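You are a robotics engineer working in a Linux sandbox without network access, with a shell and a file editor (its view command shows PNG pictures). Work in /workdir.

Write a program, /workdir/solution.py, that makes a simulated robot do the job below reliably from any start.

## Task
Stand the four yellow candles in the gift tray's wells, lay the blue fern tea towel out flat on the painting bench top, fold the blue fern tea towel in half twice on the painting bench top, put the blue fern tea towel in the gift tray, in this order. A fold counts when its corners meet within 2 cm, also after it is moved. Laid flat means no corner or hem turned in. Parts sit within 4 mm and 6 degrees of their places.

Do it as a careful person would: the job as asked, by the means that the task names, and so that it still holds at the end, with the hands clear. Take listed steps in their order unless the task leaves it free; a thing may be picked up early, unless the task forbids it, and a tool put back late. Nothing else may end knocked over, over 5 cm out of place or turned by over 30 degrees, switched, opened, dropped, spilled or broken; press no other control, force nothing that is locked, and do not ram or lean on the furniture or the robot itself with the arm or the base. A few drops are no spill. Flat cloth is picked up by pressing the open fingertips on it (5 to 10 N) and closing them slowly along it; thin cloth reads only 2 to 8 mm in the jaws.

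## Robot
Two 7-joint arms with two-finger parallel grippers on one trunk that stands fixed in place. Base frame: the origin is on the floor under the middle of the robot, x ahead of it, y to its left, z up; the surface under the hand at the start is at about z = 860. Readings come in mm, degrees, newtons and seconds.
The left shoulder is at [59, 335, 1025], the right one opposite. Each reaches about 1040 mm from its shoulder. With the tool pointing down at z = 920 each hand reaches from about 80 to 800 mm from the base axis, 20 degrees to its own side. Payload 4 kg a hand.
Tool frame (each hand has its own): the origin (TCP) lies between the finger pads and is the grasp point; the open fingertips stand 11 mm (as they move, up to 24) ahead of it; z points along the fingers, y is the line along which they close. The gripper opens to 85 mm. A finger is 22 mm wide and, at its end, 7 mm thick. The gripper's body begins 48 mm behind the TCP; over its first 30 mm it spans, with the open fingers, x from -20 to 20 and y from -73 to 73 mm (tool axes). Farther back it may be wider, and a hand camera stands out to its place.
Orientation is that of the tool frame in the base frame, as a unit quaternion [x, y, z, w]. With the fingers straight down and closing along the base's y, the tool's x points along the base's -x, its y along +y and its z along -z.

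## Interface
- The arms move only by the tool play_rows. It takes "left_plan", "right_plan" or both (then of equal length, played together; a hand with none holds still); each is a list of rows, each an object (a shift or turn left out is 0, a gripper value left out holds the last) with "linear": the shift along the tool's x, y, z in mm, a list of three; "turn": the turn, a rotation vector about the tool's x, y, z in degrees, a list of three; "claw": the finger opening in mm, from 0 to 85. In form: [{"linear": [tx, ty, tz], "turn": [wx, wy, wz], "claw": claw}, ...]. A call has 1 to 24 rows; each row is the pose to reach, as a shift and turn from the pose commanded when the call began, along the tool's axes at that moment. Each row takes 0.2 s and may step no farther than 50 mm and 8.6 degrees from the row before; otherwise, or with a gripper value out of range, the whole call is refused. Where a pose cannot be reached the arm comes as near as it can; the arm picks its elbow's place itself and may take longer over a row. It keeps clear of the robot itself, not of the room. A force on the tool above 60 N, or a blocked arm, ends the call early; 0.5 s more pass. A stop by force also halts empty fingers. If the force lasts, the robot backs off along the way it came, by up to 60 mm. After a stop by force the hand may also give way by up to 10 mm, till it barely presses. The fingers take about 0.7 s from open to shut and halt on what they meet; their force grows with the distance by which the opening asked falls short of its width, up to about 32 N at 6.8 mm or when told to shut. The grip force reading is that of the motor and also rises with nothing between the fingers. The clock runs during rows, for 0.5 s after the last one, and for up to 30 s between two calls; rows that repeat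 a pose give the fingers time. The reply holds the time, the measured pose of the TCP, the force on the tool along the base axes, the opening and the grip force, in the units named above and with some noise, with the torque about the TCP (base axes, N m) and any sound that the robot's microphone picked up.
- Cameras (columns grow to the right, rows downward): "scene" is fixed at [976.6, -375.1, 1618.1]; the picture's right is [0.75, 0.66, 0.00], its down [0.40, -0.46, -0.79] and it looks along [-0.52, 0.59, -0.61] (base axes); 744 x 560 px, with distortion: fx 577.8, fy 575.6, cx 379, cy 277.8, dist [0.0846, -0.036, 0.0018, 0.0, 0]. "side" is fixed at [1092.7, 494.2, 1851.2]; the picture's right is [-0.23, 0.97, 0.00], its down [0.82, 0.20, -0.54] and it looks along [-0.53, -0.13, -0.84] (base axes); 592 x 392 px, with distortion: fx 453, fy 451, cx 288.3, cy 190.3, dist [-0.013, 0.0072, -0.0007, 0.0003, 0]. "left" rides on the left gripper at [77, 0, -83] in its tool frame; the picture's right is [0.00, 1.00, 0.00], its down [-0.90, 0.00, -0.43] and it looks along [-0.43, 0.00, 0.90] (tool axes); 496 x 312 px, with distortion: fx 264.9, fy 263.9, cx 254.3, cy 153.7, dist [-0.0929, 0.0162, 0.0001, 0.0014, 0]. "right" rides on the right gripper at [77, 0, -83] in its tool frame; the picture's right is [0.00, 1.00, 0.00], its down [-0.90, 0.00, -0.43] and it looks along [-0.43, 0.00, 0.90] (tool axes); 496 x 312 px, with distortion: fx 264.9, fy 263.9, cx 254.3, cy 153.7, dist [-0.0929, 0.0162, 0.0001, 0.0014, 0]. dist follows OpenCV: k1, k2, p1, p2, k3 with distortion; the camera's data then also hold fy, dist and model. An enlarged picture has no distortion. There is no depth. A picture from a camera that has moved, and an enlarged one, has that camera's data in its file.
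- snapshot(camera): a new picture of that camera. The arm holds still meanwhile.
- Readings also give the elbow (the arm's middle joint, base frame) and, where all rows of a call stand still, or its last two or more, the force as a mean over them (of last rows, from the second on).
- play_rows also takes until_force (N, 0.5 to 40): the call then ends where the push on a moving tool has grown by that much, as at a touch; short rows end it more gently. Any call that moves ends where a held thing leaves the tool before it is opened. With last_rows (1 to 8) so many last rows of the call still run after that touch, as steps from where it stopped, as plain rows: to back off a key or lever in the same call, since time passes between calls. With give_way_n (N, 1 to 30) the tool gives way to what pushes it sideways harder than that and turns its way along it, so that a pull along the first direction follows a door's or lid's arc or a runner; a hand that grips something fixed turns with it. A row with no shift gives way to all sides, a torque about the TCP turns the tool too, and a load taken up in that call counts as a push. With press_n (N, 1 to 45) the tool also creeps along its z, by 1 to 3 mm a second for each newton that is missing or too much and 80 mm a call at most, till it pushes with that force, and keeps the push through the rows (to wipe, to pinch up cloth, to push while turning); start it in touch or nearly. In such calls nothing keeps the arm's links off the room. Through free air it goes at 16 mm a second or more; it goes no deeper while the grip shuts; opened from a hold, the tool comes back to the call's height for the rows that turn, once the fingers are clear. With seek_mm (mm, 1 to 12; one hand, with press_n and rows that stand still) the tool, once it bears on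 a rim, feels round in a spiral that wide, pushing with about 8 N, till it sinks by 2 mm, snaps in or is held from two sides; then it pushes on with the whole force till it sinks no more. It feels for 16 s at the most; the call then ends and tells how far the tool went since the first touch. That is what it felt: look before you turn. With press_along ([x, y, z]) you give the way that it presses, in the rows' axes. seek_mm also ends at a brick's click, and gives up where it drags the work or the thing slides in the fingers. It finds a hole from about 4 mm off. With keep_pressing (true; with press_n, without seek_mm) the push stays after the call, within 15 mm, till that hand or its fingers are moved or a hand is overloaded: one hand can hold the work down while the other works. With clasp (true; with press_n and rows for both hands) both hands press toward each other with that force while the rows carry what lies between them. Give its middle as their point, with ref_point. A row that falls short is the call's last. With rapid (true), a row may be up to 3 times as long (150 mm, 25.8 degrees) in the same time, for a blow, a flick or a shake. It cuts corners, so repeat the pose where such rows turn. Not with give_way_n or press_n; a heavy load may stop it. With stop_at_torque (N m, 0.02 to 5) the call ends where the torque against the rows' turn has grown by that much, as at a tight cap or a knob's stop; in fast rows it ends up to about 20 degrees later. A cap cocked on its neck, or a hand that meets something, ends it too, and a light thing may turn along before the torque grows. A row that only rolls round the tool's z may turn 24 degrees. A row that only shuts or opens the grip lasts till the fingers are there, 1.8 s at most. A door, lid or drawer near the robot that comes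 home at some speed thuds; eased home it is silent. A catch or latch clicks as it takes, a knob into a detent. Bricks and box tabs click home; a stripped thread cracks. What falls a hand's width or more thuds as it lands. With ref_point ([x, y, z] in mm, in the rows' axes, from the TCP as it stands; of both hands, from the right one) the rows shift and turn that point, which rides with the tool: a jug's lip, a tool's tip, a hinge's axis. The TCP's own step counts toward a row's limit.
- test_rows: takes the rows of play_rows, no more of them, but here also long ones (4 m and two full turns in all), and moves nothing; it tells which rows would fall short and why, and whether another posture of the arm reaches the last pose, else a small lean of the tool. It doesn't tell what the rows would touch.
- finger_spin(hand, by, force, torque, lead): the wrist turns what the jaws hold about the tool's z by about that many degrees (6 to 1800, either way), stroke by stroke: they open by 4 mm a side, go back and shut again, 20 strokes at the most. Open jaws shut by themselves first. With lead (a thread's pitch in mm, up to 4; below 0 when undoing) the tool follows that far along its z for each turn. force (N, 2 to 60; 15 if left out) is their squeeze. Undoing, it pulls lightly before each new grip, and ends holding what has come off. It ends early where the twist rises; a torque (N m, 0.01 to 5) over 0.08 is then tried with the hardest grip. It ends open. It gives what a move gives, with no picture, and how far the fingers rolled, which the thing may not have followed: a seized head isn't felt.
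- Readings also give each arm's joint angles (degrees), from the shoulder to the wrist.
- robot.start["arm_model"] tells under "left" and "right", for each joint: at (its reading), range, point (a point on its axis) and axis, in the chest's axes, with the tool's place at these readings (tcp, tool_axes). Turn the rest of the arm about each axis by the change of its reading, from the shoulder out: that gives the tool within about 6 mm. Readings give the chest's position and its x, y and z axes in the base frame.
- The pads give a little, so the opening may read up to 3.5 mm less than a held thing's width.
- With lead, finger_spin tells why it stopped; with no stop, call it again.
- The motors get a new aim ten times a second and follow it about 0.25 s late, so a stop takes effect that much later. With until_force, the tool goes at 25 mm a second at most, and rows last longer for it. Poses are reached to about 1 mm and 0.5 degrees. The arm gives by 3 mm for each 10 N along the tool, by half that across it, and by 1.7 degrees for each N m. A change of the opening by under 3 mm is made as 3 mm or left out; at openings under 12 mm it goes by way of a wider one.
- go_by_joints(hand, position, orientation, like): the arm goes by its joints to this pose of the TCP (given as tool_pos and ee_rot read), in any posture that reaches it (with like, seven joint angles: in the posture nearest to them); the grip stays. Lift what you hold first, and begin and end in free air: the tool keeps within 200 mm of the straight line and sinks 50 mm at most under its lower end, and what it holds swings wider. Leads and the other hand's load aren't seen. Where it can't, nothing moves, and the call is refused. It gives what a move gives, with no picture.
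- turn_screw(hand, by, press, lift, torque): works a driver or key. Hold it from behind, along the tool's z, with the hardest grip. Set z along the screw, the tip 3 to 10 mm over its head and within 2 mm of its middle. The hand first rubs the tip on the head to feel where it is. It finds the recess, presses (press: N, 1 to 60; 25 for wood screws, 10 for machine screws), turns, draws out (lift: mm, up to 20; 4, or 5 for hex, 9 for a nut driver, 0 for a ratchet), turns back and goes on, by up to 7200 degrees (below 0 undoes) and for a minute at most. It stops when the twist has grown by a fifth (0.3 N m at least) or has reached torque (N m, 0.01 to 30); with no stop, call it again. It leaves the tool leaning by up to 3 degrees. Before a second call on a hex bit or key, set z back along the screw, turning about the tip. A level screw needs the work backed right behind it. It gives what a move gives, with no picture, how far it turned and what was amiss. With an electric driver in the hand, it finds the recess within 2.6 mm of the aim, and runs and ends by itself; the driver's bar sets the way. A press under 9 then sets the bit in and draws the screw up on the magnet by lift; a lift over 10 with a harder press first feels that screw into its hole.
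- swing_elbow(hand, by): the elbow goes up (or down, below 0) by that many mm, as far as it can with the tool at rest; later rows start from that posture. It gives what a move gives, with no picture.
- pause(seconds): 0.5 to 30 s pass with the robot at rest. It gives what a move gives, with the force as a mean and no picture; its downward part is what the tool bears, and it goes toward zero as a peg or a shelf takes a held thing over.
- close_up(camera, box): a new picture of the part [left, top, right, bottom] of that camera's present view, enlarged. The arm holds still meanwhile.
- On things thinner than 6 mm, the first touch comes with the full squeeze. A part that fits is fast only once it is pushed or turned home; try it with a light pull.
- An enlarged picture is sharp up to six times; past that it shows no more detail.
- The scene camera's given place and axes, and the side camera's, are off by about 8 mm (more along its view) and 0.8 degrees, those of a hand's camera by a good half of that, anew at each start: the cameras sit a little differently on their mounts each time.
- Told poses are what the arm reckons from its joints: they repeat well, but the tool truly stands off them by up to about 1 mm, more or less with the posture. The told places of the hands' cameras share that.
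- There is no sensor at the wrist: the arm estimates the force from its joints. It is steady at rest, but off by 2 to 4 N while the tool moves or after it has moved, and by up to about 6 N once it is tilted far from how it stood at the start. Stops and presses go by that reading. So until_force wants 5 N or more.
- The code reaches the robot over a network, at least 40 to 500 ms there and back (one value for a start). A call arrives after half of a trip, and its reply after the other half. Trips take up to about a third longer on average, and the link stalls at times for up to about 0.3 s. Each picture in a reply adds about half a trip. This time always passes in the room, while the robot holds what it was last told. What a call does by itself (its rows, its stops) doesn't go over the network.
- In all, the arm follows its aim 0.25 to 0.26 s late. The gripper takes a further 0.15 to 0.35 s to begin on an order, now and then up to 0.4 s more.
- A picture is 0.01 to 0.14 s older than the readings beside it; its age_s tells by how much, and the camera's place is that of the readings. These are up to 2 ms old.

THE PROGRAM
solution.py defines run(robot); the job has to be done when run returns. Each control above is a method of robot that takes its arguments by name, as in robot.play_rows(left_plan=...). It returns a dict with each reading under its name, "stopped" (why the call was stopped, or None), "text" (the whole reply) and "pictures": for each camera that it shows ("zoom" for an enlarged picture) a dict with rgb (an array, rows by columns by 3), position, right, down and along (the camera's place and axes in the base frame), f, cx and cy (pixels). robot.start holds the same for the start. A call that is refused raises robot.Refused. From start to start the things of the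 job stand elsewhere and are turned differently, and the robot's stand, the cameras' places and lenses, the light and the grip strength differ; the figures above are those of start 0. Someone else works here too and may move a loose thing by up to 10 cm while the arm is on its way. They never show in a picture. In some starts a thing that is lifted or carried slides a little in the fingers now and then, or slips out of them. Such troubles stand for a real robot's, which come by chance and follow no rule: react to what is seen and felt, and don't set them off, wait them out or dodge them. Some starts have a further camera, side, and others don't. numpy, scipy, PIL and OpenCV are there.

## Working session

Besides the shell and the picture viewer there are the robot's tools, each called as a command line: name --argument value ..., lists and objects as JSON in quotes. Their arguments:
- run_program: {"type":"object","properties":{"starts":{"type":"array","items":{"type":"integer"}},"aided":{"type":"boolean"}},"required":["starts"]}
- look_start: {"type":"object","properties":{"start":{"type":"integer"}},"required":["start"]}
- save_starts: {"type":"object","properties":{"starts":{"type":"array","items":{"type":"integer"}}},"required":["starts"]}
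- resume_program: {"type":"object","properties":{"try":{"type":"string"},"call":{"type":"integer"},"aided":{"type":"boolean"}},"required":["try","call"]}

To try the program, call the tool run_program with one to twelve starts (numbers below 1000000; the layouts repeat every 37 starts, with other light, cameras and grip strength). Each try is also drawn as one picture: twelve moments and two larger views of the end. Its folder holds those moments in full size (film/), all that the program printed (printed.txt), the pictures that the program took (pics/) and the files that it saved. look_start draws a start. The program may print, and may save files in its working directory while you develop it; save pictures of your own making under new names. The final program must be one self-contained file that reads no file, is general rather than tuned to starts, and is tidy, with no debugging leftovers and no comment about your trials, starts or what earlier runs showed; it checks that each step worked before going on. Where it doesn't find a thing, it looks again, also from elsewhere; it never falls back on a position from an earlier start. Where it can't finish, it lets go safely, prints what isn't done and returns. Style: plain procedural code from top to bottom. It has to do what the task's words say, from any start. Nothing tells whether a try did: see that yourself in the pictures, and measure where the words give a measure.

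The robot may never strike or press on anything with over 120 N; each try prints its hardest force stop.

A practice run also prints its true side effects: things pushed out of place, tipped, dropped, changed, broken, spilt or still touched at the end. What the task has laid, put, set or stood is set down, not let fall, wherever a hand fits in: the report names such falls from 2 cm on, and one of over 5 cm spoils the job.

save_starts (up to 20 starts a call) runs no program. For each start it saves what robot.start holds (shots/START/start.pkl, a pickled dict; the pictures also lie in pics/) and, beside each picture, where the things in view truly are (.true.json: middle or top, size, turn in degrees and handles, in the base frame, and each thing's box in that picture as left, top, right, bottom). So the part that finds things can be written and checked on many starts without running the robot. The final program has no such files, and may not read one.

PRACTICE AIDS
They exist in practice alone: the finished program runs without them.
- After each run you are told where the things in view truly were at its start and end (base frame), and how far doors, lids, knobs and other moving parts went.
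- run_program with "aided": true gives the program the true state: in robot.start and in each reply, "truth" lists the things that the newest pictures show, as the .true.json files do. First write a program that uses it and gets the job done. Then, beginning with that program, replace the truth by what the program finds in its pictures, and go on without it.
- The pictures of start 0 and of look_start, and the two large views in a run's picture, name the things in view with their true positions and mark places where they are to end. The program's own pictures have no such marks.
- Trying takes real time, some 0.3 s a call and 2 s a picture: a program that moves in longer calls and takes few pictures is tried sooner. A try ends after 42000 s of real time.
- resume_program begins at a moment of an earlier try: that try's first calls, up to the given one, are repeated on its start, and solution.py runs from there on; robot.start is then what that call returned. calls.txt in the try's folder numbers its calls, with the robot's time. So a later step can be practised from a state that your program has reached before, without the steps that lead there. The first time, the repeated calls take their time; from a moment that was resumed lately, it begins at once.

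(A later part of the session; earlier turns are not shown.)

```bash
cd /workdir; ls; ls dev src; wc -l src/*.py
```

```text
dev
pics
runs
shots
solution.py
src
start0
view
dev:
build.sh
c1.py
c2.py
c3.py
c4.py
c5.py
c6.py
c7.py
dbg.py
e1.py
e10.py
e11.py
e2.py
e3.py
e4.py
e5.py
e6.py
e7.py
e8.py
e9.py
ed.py
fv.py
geo.py
k1.py
k2.py
k3.py
k4.py
k5.py
k6.py
k7.py
lg.sh
lib0.py
mont.py
off.py
queue.txt
seq.py
smoke.py
summ.py
summ.txt
summ2.py
v1.py
x1.py
x2.py
x3.py
x4.py
x5.py
xlib.py
z.py
zm.py

src:
a_motion.py
b_camera.py
c_see.py
d_candles.py
e_cloth.py
f_towel.py
  257 src/a_motion.py
  163 src/b_camera.py
  158 src/c_see.py
  208 src/d_candles.py
  187 src/e_cloth.py
  479 src/f_towel.py
 1452 total
```

View /workdir/view/a.png

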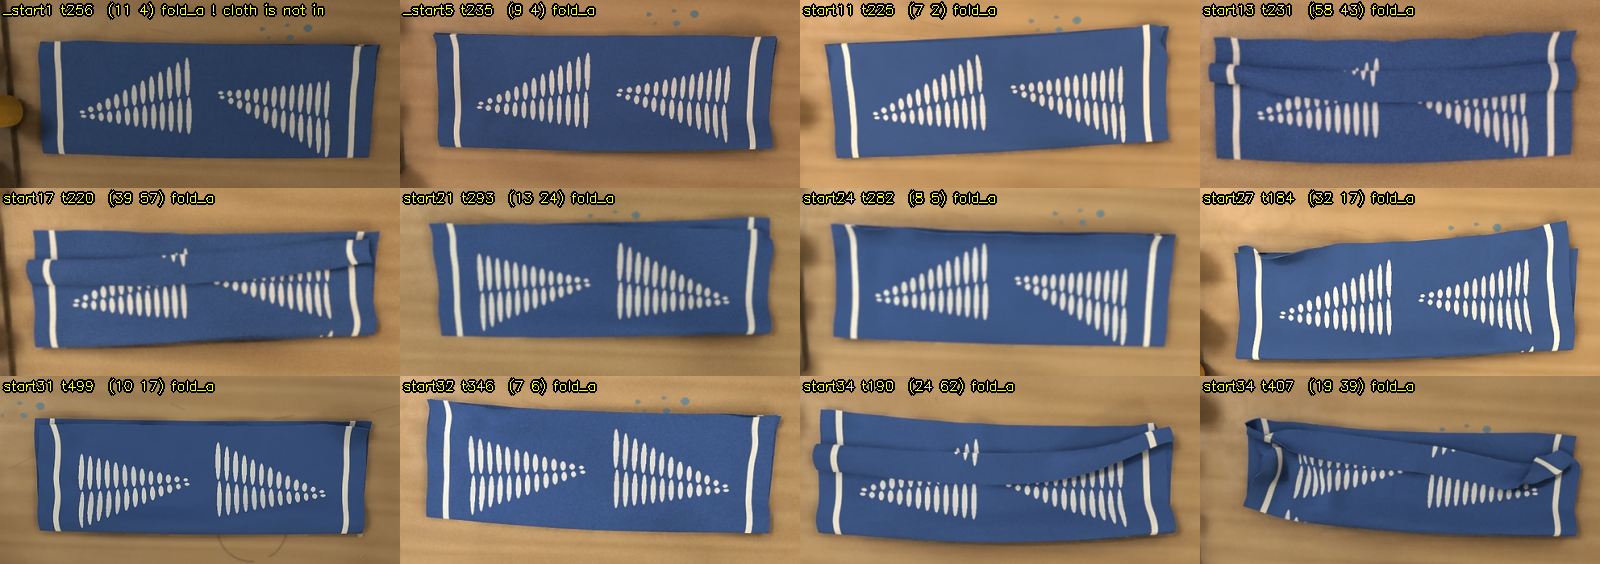

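```bash
cd /workdir; cat src/a_motion.py src/b_camera.py
```

```text
from itertools import combinations

import cv2
import numpy as np
from scipy import ndimage
from scipy.optimize import least_squares
from scipy.spatial.transform import Rotation

HANDS = ("left", "right")
SHOULDER = {"left": np.array([60.0, 330.0, 1025.0]), "right": np.array([60.0, -330.0, 1025.0])}
SIDE = {"left": 1.0, "right": -1.0}
UPPER_ARM, FOREARM, WRIST_TO_TIP = 420.8, 314.4, 333.5
TIP = 24.0          # the shut fingertips stand this far ahead of the TCP
REACH = 716.0       # shoulder to wrist, with a margin
EYE = np.array([77.0, 0.0, -83.0])      # the hand camera, in the axes of its tool
FINGER_DEPTH = 119.9     # from the hand camera to the open fingertips' inner corners, along its view
SLACK = np.array([18.0, 18.0, 6.0, 2.5, 2.5, 2.5])      # of a hand camera on its mount, in mm and degrees
UP = np.array([0.0, 0.0, 1.0])

BENCH = 860.0
TRAY_FLOOR, RACK, TRAY_RIM = BENCH + 12.0, BENCH + 24.0, BENCH + 34.0      # the rack is the strip with the wells
WELL_RADIUS, WELL_PITCH = 19.0, 58.5
CANDLE_RADIUS, CANDLE_LENGTH = 17.5, 60.0

TOWEL_LENGTH, TOWEL_WIDTH = 380.0, 250.0
STRIPE = 20.5       # from a short hem to the middle of its white stripe
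PLEAT = 32.0        # from the fingertips to the hem that they hold
GATHER = 12.0       # a pinch draws the rest of the cloth this far toward the hem
OVERHANG = 30.0     # of the folded towel over the bench's edge, where it is taken by its faces
INSET = 13.0        # from that edge to the fingers that slide it there
SCOOP = np.array([50.0, 0.0])       # the fingers' lean for that
STEP = 1.25         # of the towel's map

state = {}


class GiveUp(Exception):
    """The job cannot be carried on."""


class Setback(Exception):
    """A step went wrong and has to be begun again."""


# ---------------------------------------------------------------- poses and motion
# A pose is (tip, yaw, tilt): the point between the shut fingertips, the heading of the
# hand's camera side, and the lean of the fingers from straight down as an (x, y) vector.

def unit(v):
    v = np.asarray(v, float)
    return v / max(np.linalg.norm(v), 1e-9)


def heading(v):
    return float(np.degrees(np.arctan2(v[1], v[0])))


def along(angle):
    return np.array([np.cos(np.radians(angle)), np.sin(np.radians(angle))])


def wrap(angle):
    return (angle + 180.0) % 360.0 - 180.0


def at(xy, z):
    return np.array([xy[0], xy[1], z], float)


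def azimuth(hand, point):
    return heading(np.asarray(point[:2]) - SHOULDER[hand][:2])


def swing(tilt):
    return Rotation.from_rotvec(np.radians([tilt[1], -tilt[0], 0.0])).as_matrix()


def tool_axes(yaw, tilt):
    c, s = along(yaw)
    return swing(tilt) @ np.array([[c, s, 0.0], [s, -c, 0.0], [0.0, 0.0, -1.0]])


def reachable(hand, tip, tilt, nearest=0.0):
    """Whether the arm, elbow up, holds the fingertips there with that lean."""
    lean = np.radians(np.linalg.norm(tilt))
    fingers = at(unit(tilt) * np.sin(lean), -np.cos(lean))
    wrist = tip - WRIST_TO_TIP * fingers - SHOULDER[hand]
    span = np.linalg.norm(wrist)
    if not max(nearest, 110.0) < span < REACH:
        return False
    bend = np.arccos((FOREARM ** 2 + span ** 2 - UPPER_ARM ** 2) / (2 * FOREARM * span))
    rise = np.arcsin(wrist[2] / span) - bend
    forearm = at(unit(wrist[:2]) * np.cos(rise), np.sin(rise))
    return forearm @ fingers > np.cos(np.radians(111.0))


def within_reach(hand, tip, tilt):
    """The lean, increased away from the shoulder as far as the reach needs it."""
    away = along(azimuth(hand, tip))
    for extra in np.arange(0.0, 90.0, 0.5):
        if reachable(hand, tip, tilt + extra * away):
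            return tilt + extra * away
    return tilt


def keep(reply):
    if "left_tool_pos" in reply:
        state["reading"] = reply
    return reply


def reading(hand, name):
    return np.array(state["reading"][hand + "_" + name], float)


def tool_frame(hand):
    return reading(hand, "tool_pos"), Rotation.from_quat(reading(hand, "ee_rot")).as_matrix()


def pose_of(hand):
    tcp, axes = tool_frame(hand)
    tip = tcp + TIP * axes[:, 2]
    tilt = unit(axes[:2, 2]) * np.degrees(np.arccos(np.clip(-axes[2, 2], -1.0, 1.0)))
    yaw = heading((swing(tilt).T @ axes)[:2, 0])
    return tip, near_yaw(hand, tip, yaw), tilt


def near_yaw(hand, tip, yaw):
    """The same heading, counted so that the wrist never rolls through its limit."""
    return azimuth(hand, tip) + wrap(yaw - azimuth(hand, tip))


def row_to(hand, tip, axes, claw):
    tcp, now = tool_frame(hand)
    row = {"linear": (now.T @ (tip - TIP * axes[:, 2] - tcp)).round(2).tolist(),
           "turn": np.degrees(Rotation.from_matrix(now.T @ axes).as_rotvec()).round(2).tolist()}
    if claw is not None:
        row["claw"] = float(np.clip(claw, 0.0, 85.0))
    return row


def to(tip=None, yaw=None, tilt=None, claw=None):
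    """A waypoint; what is left out stays as it is."""
    return tip, yaw, tilt, claw


def move(robot, paths, speed=240.0, within=16.0, idle=None, **options):
    """Move one or both hands through waypoints, in step. Returns whether a touch that was asked for ended it."""
    paths = {hand: path if isinstance(path, list) else [path] for hand, path in paths.items()}
    now = {hand: pose_of(hand) for hand in paths}
    steps = {hand: [] for hand in paths}
    for index in range(max(len(path) for path in paths.values())):
        goals, claws = {}, {}
        for hand, path in paths.items():
            tip, yaw, tilt, claws[hand] = path[index] if index < len(path) else to()
            tip = now[hand][0] if tip is None else np.asarray(tip, float)
            yaw = now[hand][1] if yaw is None else near_yaw(hand, tip, yaw)
            tilt = now[hand][2] if tilt is None else np.zeros(2) + tilt
            goals[hand] = tip, yaw, within_reach(hand, tip, tilt)
        count = max(1, *(int(np.ceil(np.linalg.norm(goals[h][0] - now[h][0]) / (0.2 * speed))) for h in paths))
        while True:
            legs = {hand: leg(hand, now[hand], goals[hand], count) for hand in paths}
            if all(small_steps(frames) for frames in legs.values()) or count > 80:
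                break
            count += 1
        for hand in paths:
            steps[hand] += [(tip, axes, claws[hand]) for tip, axes in legs[hand][1:]]
        now = goals
    total = len(steps[next(iter(paths))])
    size = int(np.ceil(total / np.ceil(total / 24)))
    for first in range(0, total, size):
        plans = {hand + "_plan": [row_to(hand, *step) for step in steps[hand][first:first + size]] for hand in paths}
        try:
            stopped = keep(robot.play_rows(**plans, **options))["stopped"]
        except robot.Refused as refusal:
            stopped = str(refusal)
        if stopped and "as was asked" in stopped:
            return True
        if stopped:
            raise Setback(stopped)
        for hand in paths:
            if np.linalg.norm(pose_of(hand)[0] - steps[hand][:first + size][-1][0]) > (within if hand != idle else 90.0):
                raise Setback("the %s hand fell short" % hand)
    return False


def leg(hand, start, goal, count):
    frames = [(start[0], tool_axes(start[1], start[2]))]
    for k in range(1, count + 1):
        tip, yaw, tilt = (a + (b - a) * k / count for a, b in zip(start, goal))
        frames.append((tip, tool_axes(yaw, within_reach(hand, tip, tilt))))
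    return frames


def small_steps(frames):
    for (tip_a, a), (tip_b, b) in zip(frames, frames[1:]):
        turn = np.degrees(np.arccos(np.clip((np.trace(a.T @ b) - 1) / 2, -1.0, 1.0)))
        if turn > 7.7 or np.linalg.norm(tip_b - TIP * b[:, 2] - tip_a + TIP * a[:, 2]) > 46.0:
            return False
    return True


def roll(robot, yaws):
    """Roll the hands about their own axes to these headings; quicker than a general turn."""
    turns = {hand: pose_of(hand)[1] - near_yaw(hand, pose_of(hand)[0], yaw) for hand, yaw in yaws.items()}
    roll_by(robot, turns)


def roll_by(robot, turns):
    count = int(np.ceil(max(abs(turn) for turn in turns.values()) / 23.0))
    if count:
        keep(robot.play_rows(**{hand + "_plan": [{"turn": [0.0, 0.0, turn * k / count]} for k in range(1, count + 1)]
                                for hand, turn in turns.items()}))


def unwind_wrists(robot):
    """Bring both wrist rolls to the middle of their range."""
    roll_by(robot, {hand: -reading(hand, "joint angles")[6] * SIDE[hand] for hand in HANDS})


def untwist(robot, hand):
    """Where a raised arm has twisted itself, take it back to its plain posture, elbow up."""
    joints, (tip, yaw, _) = reading(hand, "joint angles"), pose_of(hand)
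    if (abs(joints[0]) > 120.0 or abs(joints[2]) > 60.0) and tip[2] > BENCH + 200.0:
        like = [-SIDE[hand] * azimuth(hand, tip), 25.0, 0.0, 70.0, 0.0, 85.0, SIDE[hand] * (azimuth(hand, tip) - yaw)]
        try:
            keep(robot.go_by_joints(hand=hand, position=reading(hand, "tool_pos").tolist(),
                                    orientation=reading(hand, "ee_rot").tolist(), like=like))
        except robot.Refused:
            pass


def rise(robot, hands, height):
    """Take the hands straight up to this height over the bench, where they are lower."""
    paths = {hand: to(at(pose_of(hand)[0], BENCH + height)) for hand in hands if pose_of(hand)[0][2] < BENCH + height - 5.0}
    if paths:
        move(robot, paths)


def parked(hand):
    return to([330.0, 680.0 * SIDE[hand], BENCH + 320.0], 40.0 * SIDE[hand], 0.0, 85.0)


def other(hand):
    return HANDS[1 - HANDS.index(hand)]


def grip(robot, hands, opening, **options):
    rows = [{"claw": float(opening)}]
    keep(robot.play_rows(**{hand + "_plan": rows for hand in hands}, **options))


def touch_down(robot, hand, lowest):
    """Lower the hand gently till it, or what it holds, bears on something. Returns the fingertips' height."""
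    move(robot, {hand: to(at(pose_of(hand)[0], lowest))}, speed=13.0, until_force=6.5)
    return pose_of(hand)[0][2]


# ---------------------------------------------------------------- the hand cameras

def lens(picture, error):
    """A picture with its camera's place and axes, corrected by the mounting error (shift, turn)."""
    axes = np.array([picture["right"], picture["down"], picture["along"]], float).T
    return {"rgb": picture["rgb"],
            "origin": np.array(picture["position"], float) + axes @ error[:3],
            "axes": axes @ Rotation.from_rotvec(np.radians(error[3:6])).as_matrix(),
            "matrix": np.array([[picture["f"], 0.0, picture["cx"]],
                                [0.0, picture.get("fy", picture["f"]), picture["cy"]], [0.0, 0.0, 1.0]]),
            "dist": np.array(picture.get("dist", [0.0] * 5), float)}


def project(view, points):
    """The pixels (column, row) at which these points are seen."""
    local = (np.asarray(points, float) - view["origin"]) @ view["axes"]
    depth = np.maximum(local[..., 2], 1e-3)
    x, y = local[..., 0] / depth, local[..., 1] / depth
    k1, k2, p1, p2 = view["dist"][:4]
    r2 = np.minimum(x * x + y * y, 2.5)
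    gain = 1.0 + k1 * r2 + k2 * r2 * r2
    bent = np.stack([x * gain + 2 * p1 * x * y + p2 * (r2 + 2 * x * x),
                     y * gain + p1 * (r2 + 2 * y * y) + 2 * p2 * x * y], -1)
    return bent * np.diag(view["matrix"])[:2] + view["matrix"][:2, 2]


def rays(view, pixels):
    flat = cv2.undistortPoints(np.asarray(pixels, float).reshape(-1, 1, 2), view["matrix"], view["dist"])[:, 0]
    directions = np.column_stack([flat, np.ones(len(flat))]) @ view["axes"].T
    return directions / np.linalg.norm(directions, axis=1, keepdims=True)


def on_plane(view, pixels, z):
    directions = rays(view, pixels)
    return view["origin"] + directions * ((z - view["origin"][2]) / directions[:, 2:])


def grid(centre, half, z, step):
    """Points on a level plane; the first index runs along x and the second along y."""
    half = np.zeros(2) + half
    x, y = (centre[k] + np.arange(-half[k], half[k] + step / 2, step) for k in (0, 1))
    return np.stack(np.broadcast_arrays(x[:, None], y[None, :], float(z)), -1)


def sample(view, image, points):
    """What the image of this view holds at a grid of points; 0 outside the picture."""
    pixels = np.clip(project(view, points), -9.0, 9999.0).astype(np.float32)
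    return cv2.remap(image, pixels[..., 0], pixels[..., 1], cv2.INTER_LINEAR)


def viewpoint(hand, target, distance, yaw=0.0, claw=85.0):
    """A waypoint from which the hand's camera sees the target, clear of the fingers."""
    away = along(azimuth(hand, target))
    for slant in np.arange(0.0, 60.0, 3.0):
        eye = target + distance * at(-away * np.sin(np.radians(slant)), np.cos(np.radians(slant)))
        tilt = 17.0 * along(yaw) + slant * away
        tip = eye + tool_axes(yaw, tilt) @ (TIP * UP - EYE)
        if reachable(hand, tip, tilt):
            break
    return to(tip, yaw, tilt, claw)


def take_picture(robot, hand):
    picture = keep(robot.snapshot(camera=hand))["pictures"][hand]
    state["lightest"][hand] = np.maximum(state["lightest"][hand], picture["rgb"].max(2))
    return picture


def snapshot(robot, hand):
    return lens(take_picture(robot, hand), state["error"][hand])


def close_up(robot, hand, target, half):
    """An enlarged picture of the square round the target."""
    tcp, axes = tool_frame(hand)
    view = dict(state["lens"][hand], origin=tcp + axes @ EYE, axes=axes @ state["lens"][hand]["axes"])
    rows, columns = view["rgb"].shape[:2]
    pixels = project(view, grid(target, half, target[2], 2 * np.min(half) / 4)).reshape(-1, 2)
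    low, high = pixels.min(0), pixels.max(0)
    size = np.array([columns, rows]) * np.clip(np.max((high - low) / [columns, rows]), 1 / 6, 0.95)
    low = np.clip((low + high - size) / 2, 0.0, [columns, rows] - size)
    reply = keep(robot.close_up(camera=hand, box=np.concatenate([low, low + size]).astype(int).tolist()))
    return lens(reply["pictures"]["zoom"], state["error"][hand])


def learn_lenses(robot):
    """Keep each hand camera's data in the axes of its tool."""
    state["error"] = {hand: np.zeros(6) for hand in HANDS}
    state["lens"], state["lightest"], state["finger row"] = {}, {}, {}
    for hand in HANDS:
        view = lens(robot.start["pictures"][hand], state["error"][hand])
        state["lens"][hand] = dict(view, axes=tool_frame(hand)[1].T @ view["axes"])
        state["lightest"][hand] = view["rgb"].max(2)


def matches(first, second, points):
    """Pixels of the same small marks in two views, found on the plane of these points."""
    images, seen = [], np.ones(points.shape[:2], np.uint8)
    for view in (first, second):
        grey = np.log(view["rgb"][..., 0].astype(np.float32) + 30.0)
        free = np.ones(grey.shape, np.uint8)
        free[int(0.6 * len(free)):] = 0
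        seen &= sample(view, free, points)
        detail = sample(view, grey, points)
        detail = cv2.GaussianBlur(detail, (0, 0), 1.2) - cv2.GaussianBlur(detail, (0, 0), 8.0)
        images.append((128.0 + 120.0 * np.tanh(3.0 * detail)).astype(np.uint8))
    distinct = cv2.cornerMinEigenVal(images[0], 9) > 2e-4
    marks = cv2.goodFeaturesToTrack(images[0], 200, 0.001, 9, mask=cv2.erode(seen, np.ones((21, 21))) & distinct, blockSize=9)
    pairs = []
    if marks is not None:
        there = cv2.calcOpticalFlowPyrLK(*images, marks, None, winSize=(17, 17), maxLevel=2)[0]
        back = cv2.calcOpticalFlowPyrLK(*images[::-1], there, None, winSize=(17, 17), maxLevel=2)[0]
        for a, b, c in zip(marks[:, 0], there[:, 0], back[:, 0]):
            if np.linalg.norm(c - a) < 0.3 and np.linalg.norm(b - a) < 30.0:
                patches = [cv2.getRectSubPix(image, (17, 17), p.tolist()) for image, p in zip(images, (a, b))]
                if cv2.matchTemplate(*patches, cv2.TM_CCOEFF_NORMED)[0, 0] > 0.85:
                    pairs.append([[a[1], a[0], 0.0], [b[1], b[0], 0.0]])
    places = points[0, 0] + np.reshape(pairs, (-1, 2, 3)) * (points[1, 0, 0] - points[0, 0, 0])
    return project(first, places[:, 0]), project(second, places[:, 1])


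def fingers_in(view, lightest):
    """How far forward of its told place the camera sits, and the row from which the fingers hide the view.

    The open fingers are what has stayed dark in all of this camera's pictures."""
    rows, columns = lightest.shape
    corner = np.array([columns // 4, rows * 5 // 9])
    light = cv2.resize(lightest[corner[1]:rows * 5 // 6, corner[0]:-corner[0]].astype(np.float32), None, fx=4, fy=4)
    dark = cv2.morphologyEx((light < np.percentile(light, [4, 70]) @ [0.6, 0.4]).astype(np.uint8), cv2.MORPH_OPEN, disc(8.0))
    blobs = ndimage.label(dark)[0]
    fingers = [corner + np.argwhere(blobs == np.bincount(side[side > 0], minlength=1).argmax())[:, ::-1] / 4.0
               for side in np.array_split(blobs[-1], 2)]
    tips = rays(view, [fingers[0][fingers[0][:, 0].argmax()], fingers[1][fingers[1][:, 0].argmin()]]) @ view["axes"]
    forward = FINGER_DEPTH - 85.0 / max(np.diff(tips[:, 0] / tips[:, 2])[0], 0.1)
    return forward * (abs(forward) < 14.0), min(finger[:, 1].min() for finger in fingers)


def mounting_error(pictures, expected, level, pair_up):
    """The error of a hand camera's mounting that brings the marks of all pictures together on a level plane."""
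    error = expected
    for scale in (6.0, 0.7):
        views = [lens(picture, error) for picture in pictures]
        pairs = [(i, j, *pair_up(views[i], views[j])) for i, j in combinations(range(len(views)), 2)]

        def misses(guess):
            views = [lens(picture, guess) for picture in pictures]
            gaps = [(on_plane(views[i], a, level) - on_plane(views[j], b, level))[:, :2].ravel() * 330.0 / (330.0 - guess[2])
                    for i, j, a, b in pairs if len(a)]
            return np.concatenate(gaps + [np.tile((guess - expected) / [40.0, 40.0, 10.0, 5.0, 5.0, 5.0], 10)])

        error = least_squares(misses, error, bounds=(expected - SLACK, expected + SLACK), loss="cauchy", f_scale=scale).x
    return error


def calibrate(robot, hand, target, pair_up, shifts=()):
    """Look at the target with the hand turned both ways, and from beside it, to learn how its camera sits."""
    pictures = []
    for yaw, shift in [(65.0, 0.0), *((0.0, shift) for shift in shifts), (-65.0, 0.0)]:
        move(robot, {hand: viewpoint(hand, target + [0.0, shift, 0.0], 330.0, yaw + azimuth(hand, target) / 2)})
        pictures.append(take_picture(robot, hand))
    forward, state["finger row"][hand] = fingers_in(state["lens"][hand], state["lightest"][hand])
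    state["error"][hand] = mounting_error(pictures, np.array([0.0, 0.0, forward, 0.0, 0.0, 0.0]), target[2], pair_up)
```

```bash
cd /workdir; cat src/c_see.py src/d_candles.py
```

```text
# ---------------------------------------------------------------- colours

def tones(view):
    """Each pixel's red, green and blue as logarithms, less those of the wood in the same picture."""
    colour = np.log(cv2.GaussianBlur(view["rgb"].astype(np.float32), (0, 0), 0.6) + 8.0)
    warmth = colour[..., 0] - colour[..., 2]
    wood = (warmth > 0.35) & (warmth < 1.0) & (colour[..., 0] > 4.5) & (colour[..., 0] - colour[..., 1] < 0.45)
    usual = np.median(colour[wood], 0) if wood.sum() > 500 else np.log([188.0, 150.0, 100.0])
    return np.moveaxis(colour - usual.astype(np.float32), -1, 0)


def yellow(view):
    red, green, blue = tones(view)
    return ((green - blue > 0.33) & (red - green < 0.2) & (red > -1.1)).astype(np.float32)


def blue(view):
    red, _, blue = tones(view)
    return (blue - red > 0.95).astype(np.float32)


def disc(radius):
    steps = np.arange(-np.ceil(radius), np.ceil(radius) + 1)
    return (np.hypot(steps[:, None], steps) <= radius).astype(np.uint8)


# ---------------------------------------------------------------- finding the wells and the candles

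def hollowness(view, points):
    """How much each point looks like the middle of an empty well: an orange rim, darker within on all sides."""
    step = points[1, 0, 0] - points[0, 0, 0]
    red, green, _ = tones(view)
    light, orange = sample(view, red + 2.0, points) - 2.0, sample(view, red - green, points)
    offsets = grid((0.0, 0.0), np.ceil(25.0 / step) * step, 0.0, step)
    radius, bearing = np.linalg.norm(offsets, axis=2), np.arctan2(offsets[..., 1], offsets[..., 0])
    spread = 0.7 + 0.5 * step
    outer, inner = (np.exp(-((radius - WELL_RADIUS - sign * 1.2 * spread) / spread) ** 2) for sign in (1.0, -1.0))

    def mean(image, weights):
        return cv2.filter2D(image, -1, weights / weights.sum())

    sides = [np.cos(bearing - side) > 0.8 for side in np.radians(np.arange(0, 360, 60))]
    drops = np.sort([mean(light, outer * side) - mean(light, inner * side) for side in sides], axis=0)
    likely = (mean(light, outer) > -0.4) & (mean(light, radius < 10.0) > -0.8)
    likely &= mean(orange, outer) > np.maximum(mean(orange, radius < 10.0) + 0.01, -0.01)
    return likely * np.mean(np.minimum(drops[:3 if step > 1.0 else 6], 0.5), axis=0)


def find_wells(view, near, half=260.0):
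    """The middles of the four wells and which of them are empty; None where their row does not show."""
    step = 1.5
    points = grid(near, half, RACK, step)
    empty = np.clip(hollowness(view, points) / 0.12, 0.0, 1.0)
    tops = sample(view, yellow(view), points + UP * (TRAY_FLOOR + CANDLE_LENGTH - RACK))
    filled = cv2.filter2D(tops, -1, disc(14.0 / step) / disc(14.0 / step).sum())
    either = cv2.dilate(np.maximum(empty, 0.7 * filled ** 2), disc(2.0)) + 0.1 * empty
    spots = np.concatenate([np.argwhere(empty > 0.7), 3 * np.argwhere(filled[::3, ::3] > 0.95)])[:2000]
    if not len(spots):
        return None
    rows = np.array([[(k - slot) * WELL_PITCH / step * along(angle) for k in range(4)]
                     for angle in np.arange(-90.0, 90.0, 1.5) for slot in range(4)])
    cells = np.clip(spots[:, None, None] + np.round(rows).astype(int), 0, np.array(either.shape) - 1)
    scores = either[cells[..., 0], cells[..., 1]]
    scores = scores.sum(2) * (scores.min(2) > 0.5)
    spot, row = np.unravel_index(scores.argmax(), scores.shape)
    if scores[spot, row] == 0.0:
        return None
    wells = points[tuple(cells[spot, row].T)]
    free = filled[tuple(cells[spot, row].T)] < 0.6
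    for k in np.flatnonzero(free):
        wells[k] = well_middle(view, wells[k])[0]
    return wells, free


def well_middle(view, guess):
    """The middle of the empty well near this guess, and how plainly it shows."""
    points = grid(guess, 34.0, RACK, 0.5)
    score = hollowness(view, points)[50:-50, 50:-50]
    best = np.unravel_index(score.argmax(), score.shape)
    return points[50:-50, 50:-50][best], score[best]


def same_wells(first, second, near):
    """Pixels of the wells in two views."""
    for view in (first, second):
        if "wells" not in view:
            view["wells"] = (find_wells(view, near, 150.0) or [[]])[0]
    pairs = [(a, b) for a in first["wells"] for b in second["wells"] if np.linalg.norm(a - b) < 25.0]
    return tuple(project(view, np.reshape(pairs, (-1, 2, 3))[:, k]) for k, view in enumerate((first, second)))


def candle_spots(view, near, half=420.0):
    """Rough places of all that is yellow and of a candle's width."""
    step = 2.0
    points = grid(near, half, BENCH + 40.0, step)
    mask = (sample(view, yellow(view), points) > 0.5).astype(np.uint8)
    depth = cv2.distanceTransform(mask, cv2.DIST_L2, 5) * step
    blobs = ndimage.label(mask)[0]
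    spots = []
    for blob in np.unique(blobs[depth > 11.0]):
        inside = np.where(blobs == blob, depth, 0.0)
        if inside.max() > 27.0 or (blobs == blob).sum() * step ** 2 > 9000.0:
            continue
        while inside.max() > 11.0:
            peak = points[np.unravel_index(inside.argmax(), inside.shape)]
            spots.append(points[(inside > inside.max() - 3.0) & (np.linalg.norm(points - peak, axis=2) < 26.0)].mean(0))
            inside[np.linalg.norm(points - spots[-1], axis=2) < 38.0] = 0.0
    return spots


def candle_rims(middle, axis):
    """Points round both ends of a candle."""
    across = unit(np.cross(axis, [0.6, 0.0, 0.8] if abs(axis[2]) > 0.9 else UP))
    ring = np.array([along(angle) for angle in range(0, 360, 10)]) @ [across, np.cross(axis, across)]
    return np.concatenate([middle + CANDLE_RADIUS * ring + end * axis * CANDLE_LENGTH / 2 for end in (-1.0, 1.0)])


def fit_candle(view, near):
    """The middle and the axis (toward the wick) of the candle nearest to this point, or None."""
    blobs, count = ndimage.label(cv2.morphologyEx(yellow(view), cv2.MORPH_OPEN, disc(3.0)))
    shapes = [np.argwhere(blobs == blob)[:, ::-1] for blob in range(1, count + 1)]
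    shapes = [shape for shape in shapes if len(shape) > 400]
    if not shapes:
        return None
    shape = min(shapes, key=lambda pixels: np.linalg.norm(pixels - project(view, near), axis=1).min())
    directions = np.array([along(angle) for angle in range(0, 360, 15)])
    extent = (shape @ directions.T).max(0)
    pixel = np.linalg.norm(near - view["origin"]) / view["matrix"][0, 0]
    flat = on_plane(view, shape[::7], BENCH + CANDLE_RADIUS)[:, :2]
    lengthwise = heading(np.linalg.eigh(np.cov(flat.T))[1][:, 1])
    fits = []
    for upright, z in ((True, BENCH + 4.0 + CANDLE_LENGTH / 2), (False, BENCH + CANDLE_RADIUS)):

        def placed(guess):
            return at(guess, z), UP if upright else at(along(guess[2]), 0.0)

        def misses(guess):
            outline = (project(view, candle_rims(*placed(guess))) @ directions.T).max(0)
            return np.append((outline - extent) * pixel + guess[3], guess[3])

        fit = least_squares(misses, [*flat.mean(0), lengthwise, 0.0], loss="soft_l1")
        fits.append((np.sqrt(np.mean(fit.fun ** 2)), *placed(fit.x)))
    miss, middle, axis = min(fits, key=lambda fit: fit[0])
    if miss > 3.0:
        return None
    if axis[2] < 0.5 and wick_shows(view, middle, -axis) > wick_shows(view, middle, axis):
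        axis = -axis
    return middle, axis


def wick_shows(view, middle, axis):
    """How plainly a pale thread stands out from this end of a lying candle."""
    out, across = np.meshgrid(np.arange(32.5, 37.0, 0.5), np.arange(-7.0, 7.1, 0.4), indexing="ij")
    points = middle + out[..., None] * axis + across[..., None] * np.cross(UP, axis)
    pale = sample(view, tones(view)[2], points).mean(0)
    return np.max(pale[8:-8] - np.maximum(pale[:-16], pale[16:]))


# ---------------------------------------------------------------- the first look round

def survey(robot):
    """Look over the bench with both hands for the tray's wells and the towel."""
    for x, y in ((570.0, 430.0), (570.0, 200.0), (520.0, 750.0), (750.0, 430.0)):
        targets = {hand: np.array([x, y * SIDE[hand], BENCH]) for hand in HANDS}
        move(robot, {hand: viewpoint(hand, target, 520.0) for hand, target in targets.items()})
        for hand, target in targets.items():
            view = snapshot(robot, hand)
            found = None if "wells" in state else find_wells(view, target, (240.0, 450.0))
            if found is not None:
                state["wells"] = found[0]
            cloth = towel_points(view, target, (300.0, 500.0))
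            if len(cloth) > len(state.get("towel", [])):
                state["towel"] = cloth
        if "wells" in state and "towel" in state:
            return
    raise GiveUp("the %s was not found" % ("towel" if "wells" in state else "tray"))


def towel_points(view, near, half):
    """Points of the largest blue thing in view, if it is large enough to be the towel."""
    step = 3.0
    points = grid(near, half, BENCH + 10.0, step)
    mask = largest(cv2.morphologyEx(sample(view, blue(view), points), cv2.MORPH_CLOSE, disc(3.0)) > 0.5)
    return points[mask & (mask.sum() * step ** 2 > 6000.0)]


# ---------------------------------------------------------------- the candles

def tray_axes():
    """The middle of the row of wells, the way along it (away from the robot) and the way to the towel's place."""
    wells = state["wells"]
    row = unit(wells[3] - wells[0])
    row *= np.sign(row[0])
    across = np.cross(UP, row)
    return wells.mean(0), row, across * np.sign(across @ state["tray side"])


def look_at_tray(robot, hand, claw=85.0):
    """A view of the tray and what lies before it, and which wells are empty. Follows the tray if it has moved."""
    middle, row, across = tray_axes()
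    for shift, distance in ((-60.0, 440.0), (0.0, 350.0), (0.0, 540.0), (120.0, 500.0), (-180.0, 500.0)):
        rise(robot, [hand], 110.0)
        move(robot, {hand: viewpoint(hand, middle + shift * across + 15.0 * row, distance, heading(row), claw)})
        untwist(robot, hand)
        view = snapshot(robot, hand)
        found = find_wells(view, middle)
        if found is not None:
            state["wells"] = found[0]
            return view, found[1]
    raise GiveUp("the tray's wells were not found again")


def loose_candles(view, free):
    middle = tray_axes()[0]
    spots = [spot for spot in candle_spots(view, middle)
             if all(np.linalg.norm((spot - well)[:2]) > 26.0 for well in state["wells"][~free])]
    return sorted(spots, key=lambda spot: abs((spot - middle) @ tray_axes()[2]))


def find_candle(robot, hand, spot):
    """Look straight down on the candle at this spot. Returns its middle and its axis."""
    for _ in range(3):
        spot = at(spot, BENCH + 30.0)
        rise(robot, [hand], 110.0)
        move(robot, {hand: viewpoint(hand, spot, 240.0, heading(tray_axes()[1]))})
        candle = fit_candle(close_up(robot, hand, spot, 65.0), spot)
        if candle is None:
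            break
        if np.linalg.norm((candle[0] - spot)[:2]) < 20.0:
            return candle
        spot = candle[0]
    raise Setback("no candle shows there")


def holds_candle(hand):
    return 29.5 < reading(hand, "finger_gap") < 40.0 and reading(hand, "grasp_force") > 8.0


def take_candle(robot, hand, middle, axis, others, floor=BENCH + 8.0):
    """Take a candle that stands on this floor by its top, or a lying one near its wick."""
    upright = axis[2] > 0.5
    if upright:
        def room(yaw):
            fingers = [middle[:2] + side * 33.0 * along(yaw + 90.0) for side in (-1.0, 1.0)]
            return min([42.0] + [np.linalg.norm(finger - spot[:2]) for finger in fingers for spot in others])

        yaw = max(heading(tray_axes()[1]) + np.array([0.0, 20.0, -20.0, 45.0, -45.0, 70.0, -70.0, 90.0]), key=room)
        tip, tilt = at(middle, floor + 26.0), np.zeros(2)
    else:
        yaw = heading(axis)
        tip, tilt = at(middle + 12.0 * axis, BENCH + 18.0), -6.0 * along(yaw)
    move(robot, {hand: to(at(tip, BENCH + 100.0), yaw, tilt, 54.0)})
    view = snapshot(robot, hand)
    if sample(view, yellow(view), middle + 0.7 * (candle_rims(middle, axis)[None] - middle)).mean() < 0.85:
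        raise Setback("the candle has been moved")
    move(robot, {hand: to(tip, yaw, tilt)}, speed=100.0)
    if not upright:
        move(robot, {hand: to(at(tip, touch_down(robot, hand, BENCH - 2.0) + 3.0))})
    grip(robot, [hand], 26.0)
    if not holds_candle(hand):
        raise Setback("the candle was missed")


def free_spot(hand, others):
    """A bare place before the tray that the hand reaches both lying level and pointing down."""
    middle, row, across = tray_axes()
    tray = middle + 93.0 * across + grid((0.0, 0.0), 120.0, 0.0, 30.0).reshape(-1, 3) @ [row, across, UP]
    things = np.concatenate([tray, state["towel"][::20], np.reshape(others, (-1, 3))])[:, :2]

    def worth(spot):
        lane = spot[:2] - np.arange(-20.0, 320.0, 20.0)[:, None] * along(azimuth(hand, spot))
        room = np.linalg.norm(lane[:, None] - things, axis=2).min()
        depth, distance = (spot - middle) @ row, (middle - spot) @ across
        margin = min(depth + 130.0, 290.0 - depth, distance - 80.0, 480.0 - distance - max(depth - 180.0, 0.0))
        return min(room, 2.0 * margin, 120.0) - 0.03 * abs(distance - 200.0)

    return max((at(SHOULDER[hand][:2] + reach * along(angle), BENCH) for reach in (590.0, 625.0, 660.0)
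                for angle in np.arange(-80.0, 80.0, 2.0)), key=worth)


def stand_up(robot, hand, others):
    """Stand the lying candle that the hand holds on a bare part of the bench. Returns that place."""
    spot = free_spot(hand, others)
    yaw = azimuth(hand, spot)
    tip = at(spot[:2] + 16.0 * along(yaw), BENCH + 40.0)
    move(robot, {hand: [to(at(pose_of(hand)[0], BENCH + 90.0)), to(tip + 55.0 * UP, yaw, 0.0),
                        to(tip + 55.0 * UP, yaw, 82.0 * along(yaw)), to(tip + 20.0 * UP)]})
    touch_down(robot, hand, tip[2] - 6.0)
    grip(robot, [hand], 52.0)
    move(robot, {hand: [to(pose_of(hand)[0] + 25.0 * UP, claw=70.0), to(tip + 100.0 * UP), to(tip + 130.0 * UP, yaw, 0.0)]})
    return spot


def put_in_well(robot, hand, well):
    """Stand the held candle in this well."""
    _, row, across = tray_axes()
    yaw = heading(row)
    move(robot, {hand: [to(at(pose_of(hand)[0], BENCH + 115.0)), to(at(well - 55.0 * row, BENCH + 115.0), yaw, 0.0)]})
    well, shows = well_middle(close_up(robot, hand, well, 45.0), well)
    if shows < 0.08:
        raise Setback("the well has been moved")

    def lower(ahead, aside):
        place, here = at(well + ahead * row + aside * across, RACK + 44.0), pose_of(hand)[0]
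        height = max(here[2], place[2])
        move(robot, {hand: [to(at(here, height)), to(at(place, height)), to(place, yaw, 0.0)]}, speed=100.0)
        if not holds_candle(hand):
            raise Setback("the candle slipped out")
        return touch_down(robot, hand, TRAY_FLOOR + 18.0)

    if lower(0.0, 0.0) > TRAY_FLOOR + 31.0:
        # The rack beside the well tells how far the candle stands out from the fingers.
        rack = lower(0.0, 11.0)
        trials = [(0.0, 0.0), (2.5, 0.0), (-2.5, 0.0), (0.0, 2.2), (0.0, -2.2), (5.0, 0.0), (-5.0, 0.0), (7.5, 0.0), (-7.5, 0.0)]
        if not any(lower(*trial) < rack - 7.0 for trial in trials):
            raise Setback("the candle does not go into its well")
    grip(robot, [hand], 48.0)


def put_candle_aside(robot, hand, others):
    """After a setback: set down what the hand still holds, and draw the hand away."""
    if holds_candle(hand):
        spot = free_spot(hand, others)
        move(robot, {hand: [to(at(pose_of(hand)[0], BENCH + 120.0)), to(at(spot, BENCH + 120.0), azimuth(hand, spot), 0.0),
                            to(at(spot, BENCH + 50.0))]})
        touch_down(robot, hand, BENCH)
    grip(robot, [hand], 54.0)
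    rise(robot, [hand], 130.0)


def stand_candles(robot):
    middle = state["wells"].mean(0)
    state["tray side"] = unit(middle - state["towel"].mean(0))
    hand = state["tray hand"] = min(HANDS, key=lambda hand: np.linalg.norm(middle - SHOULDER[hand]))
    move(robot, {other(hand): parked(other(hand))})
    calibrate(robot, hand, middle, lambda a, b: same_wells(a, b, middle), shifts=(120.0, -120.0))
    failed = []
    for _ in range(20):
        view, free = look_at_tray(robot, hand)
        if not free.any():
            return
        spots = loose_candles(view, free)
        for shift in ((130.0, -220.0), (-60.0, -260.0), (60.0, 200.0), (250.0, 0.0)):
            if not spots:
                move(robot, {hand: viewpoint(hand, tray_axes()[0] + np.array(shift) @ tray_axes()[1:], 480.0)})
                spots = loose_candles(snapshot(robot, hand), free)
        if not spots:
            break
        spot = min(spots, key=lambda spot: sum(np.linalg.norm(spot - place) < 25.0 for place in failed))
        others = [place for place in spots if place is not spot] + list(state["wells"][~free])
        try:
            middle, axis = find_candle(robot, hand, spot)
            take_candle(robot, hand, middle, axis, others)
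            if axis[2] < 0.5:
                middle, axis = find_candle(robot, hand, stand_up(robot, hand, others))
                if axis[2] < 0.5:
                    raise Setback("the candle did not stay standing")
                take_candle(robot, hand, middle, axis, others, BENCH)
            put_in_well(robot, hand, min(state["wells"][free], key=lambda well: np.linalg.norm(well - middle)))
        except Setback as setback:
            print("Beginning a candle again:", setback)
            failed.append(spot)
            put_candle_aside(robot, hand, others)
    raise GiveUp("%d of the wells stayed empty" % free.sum())
```

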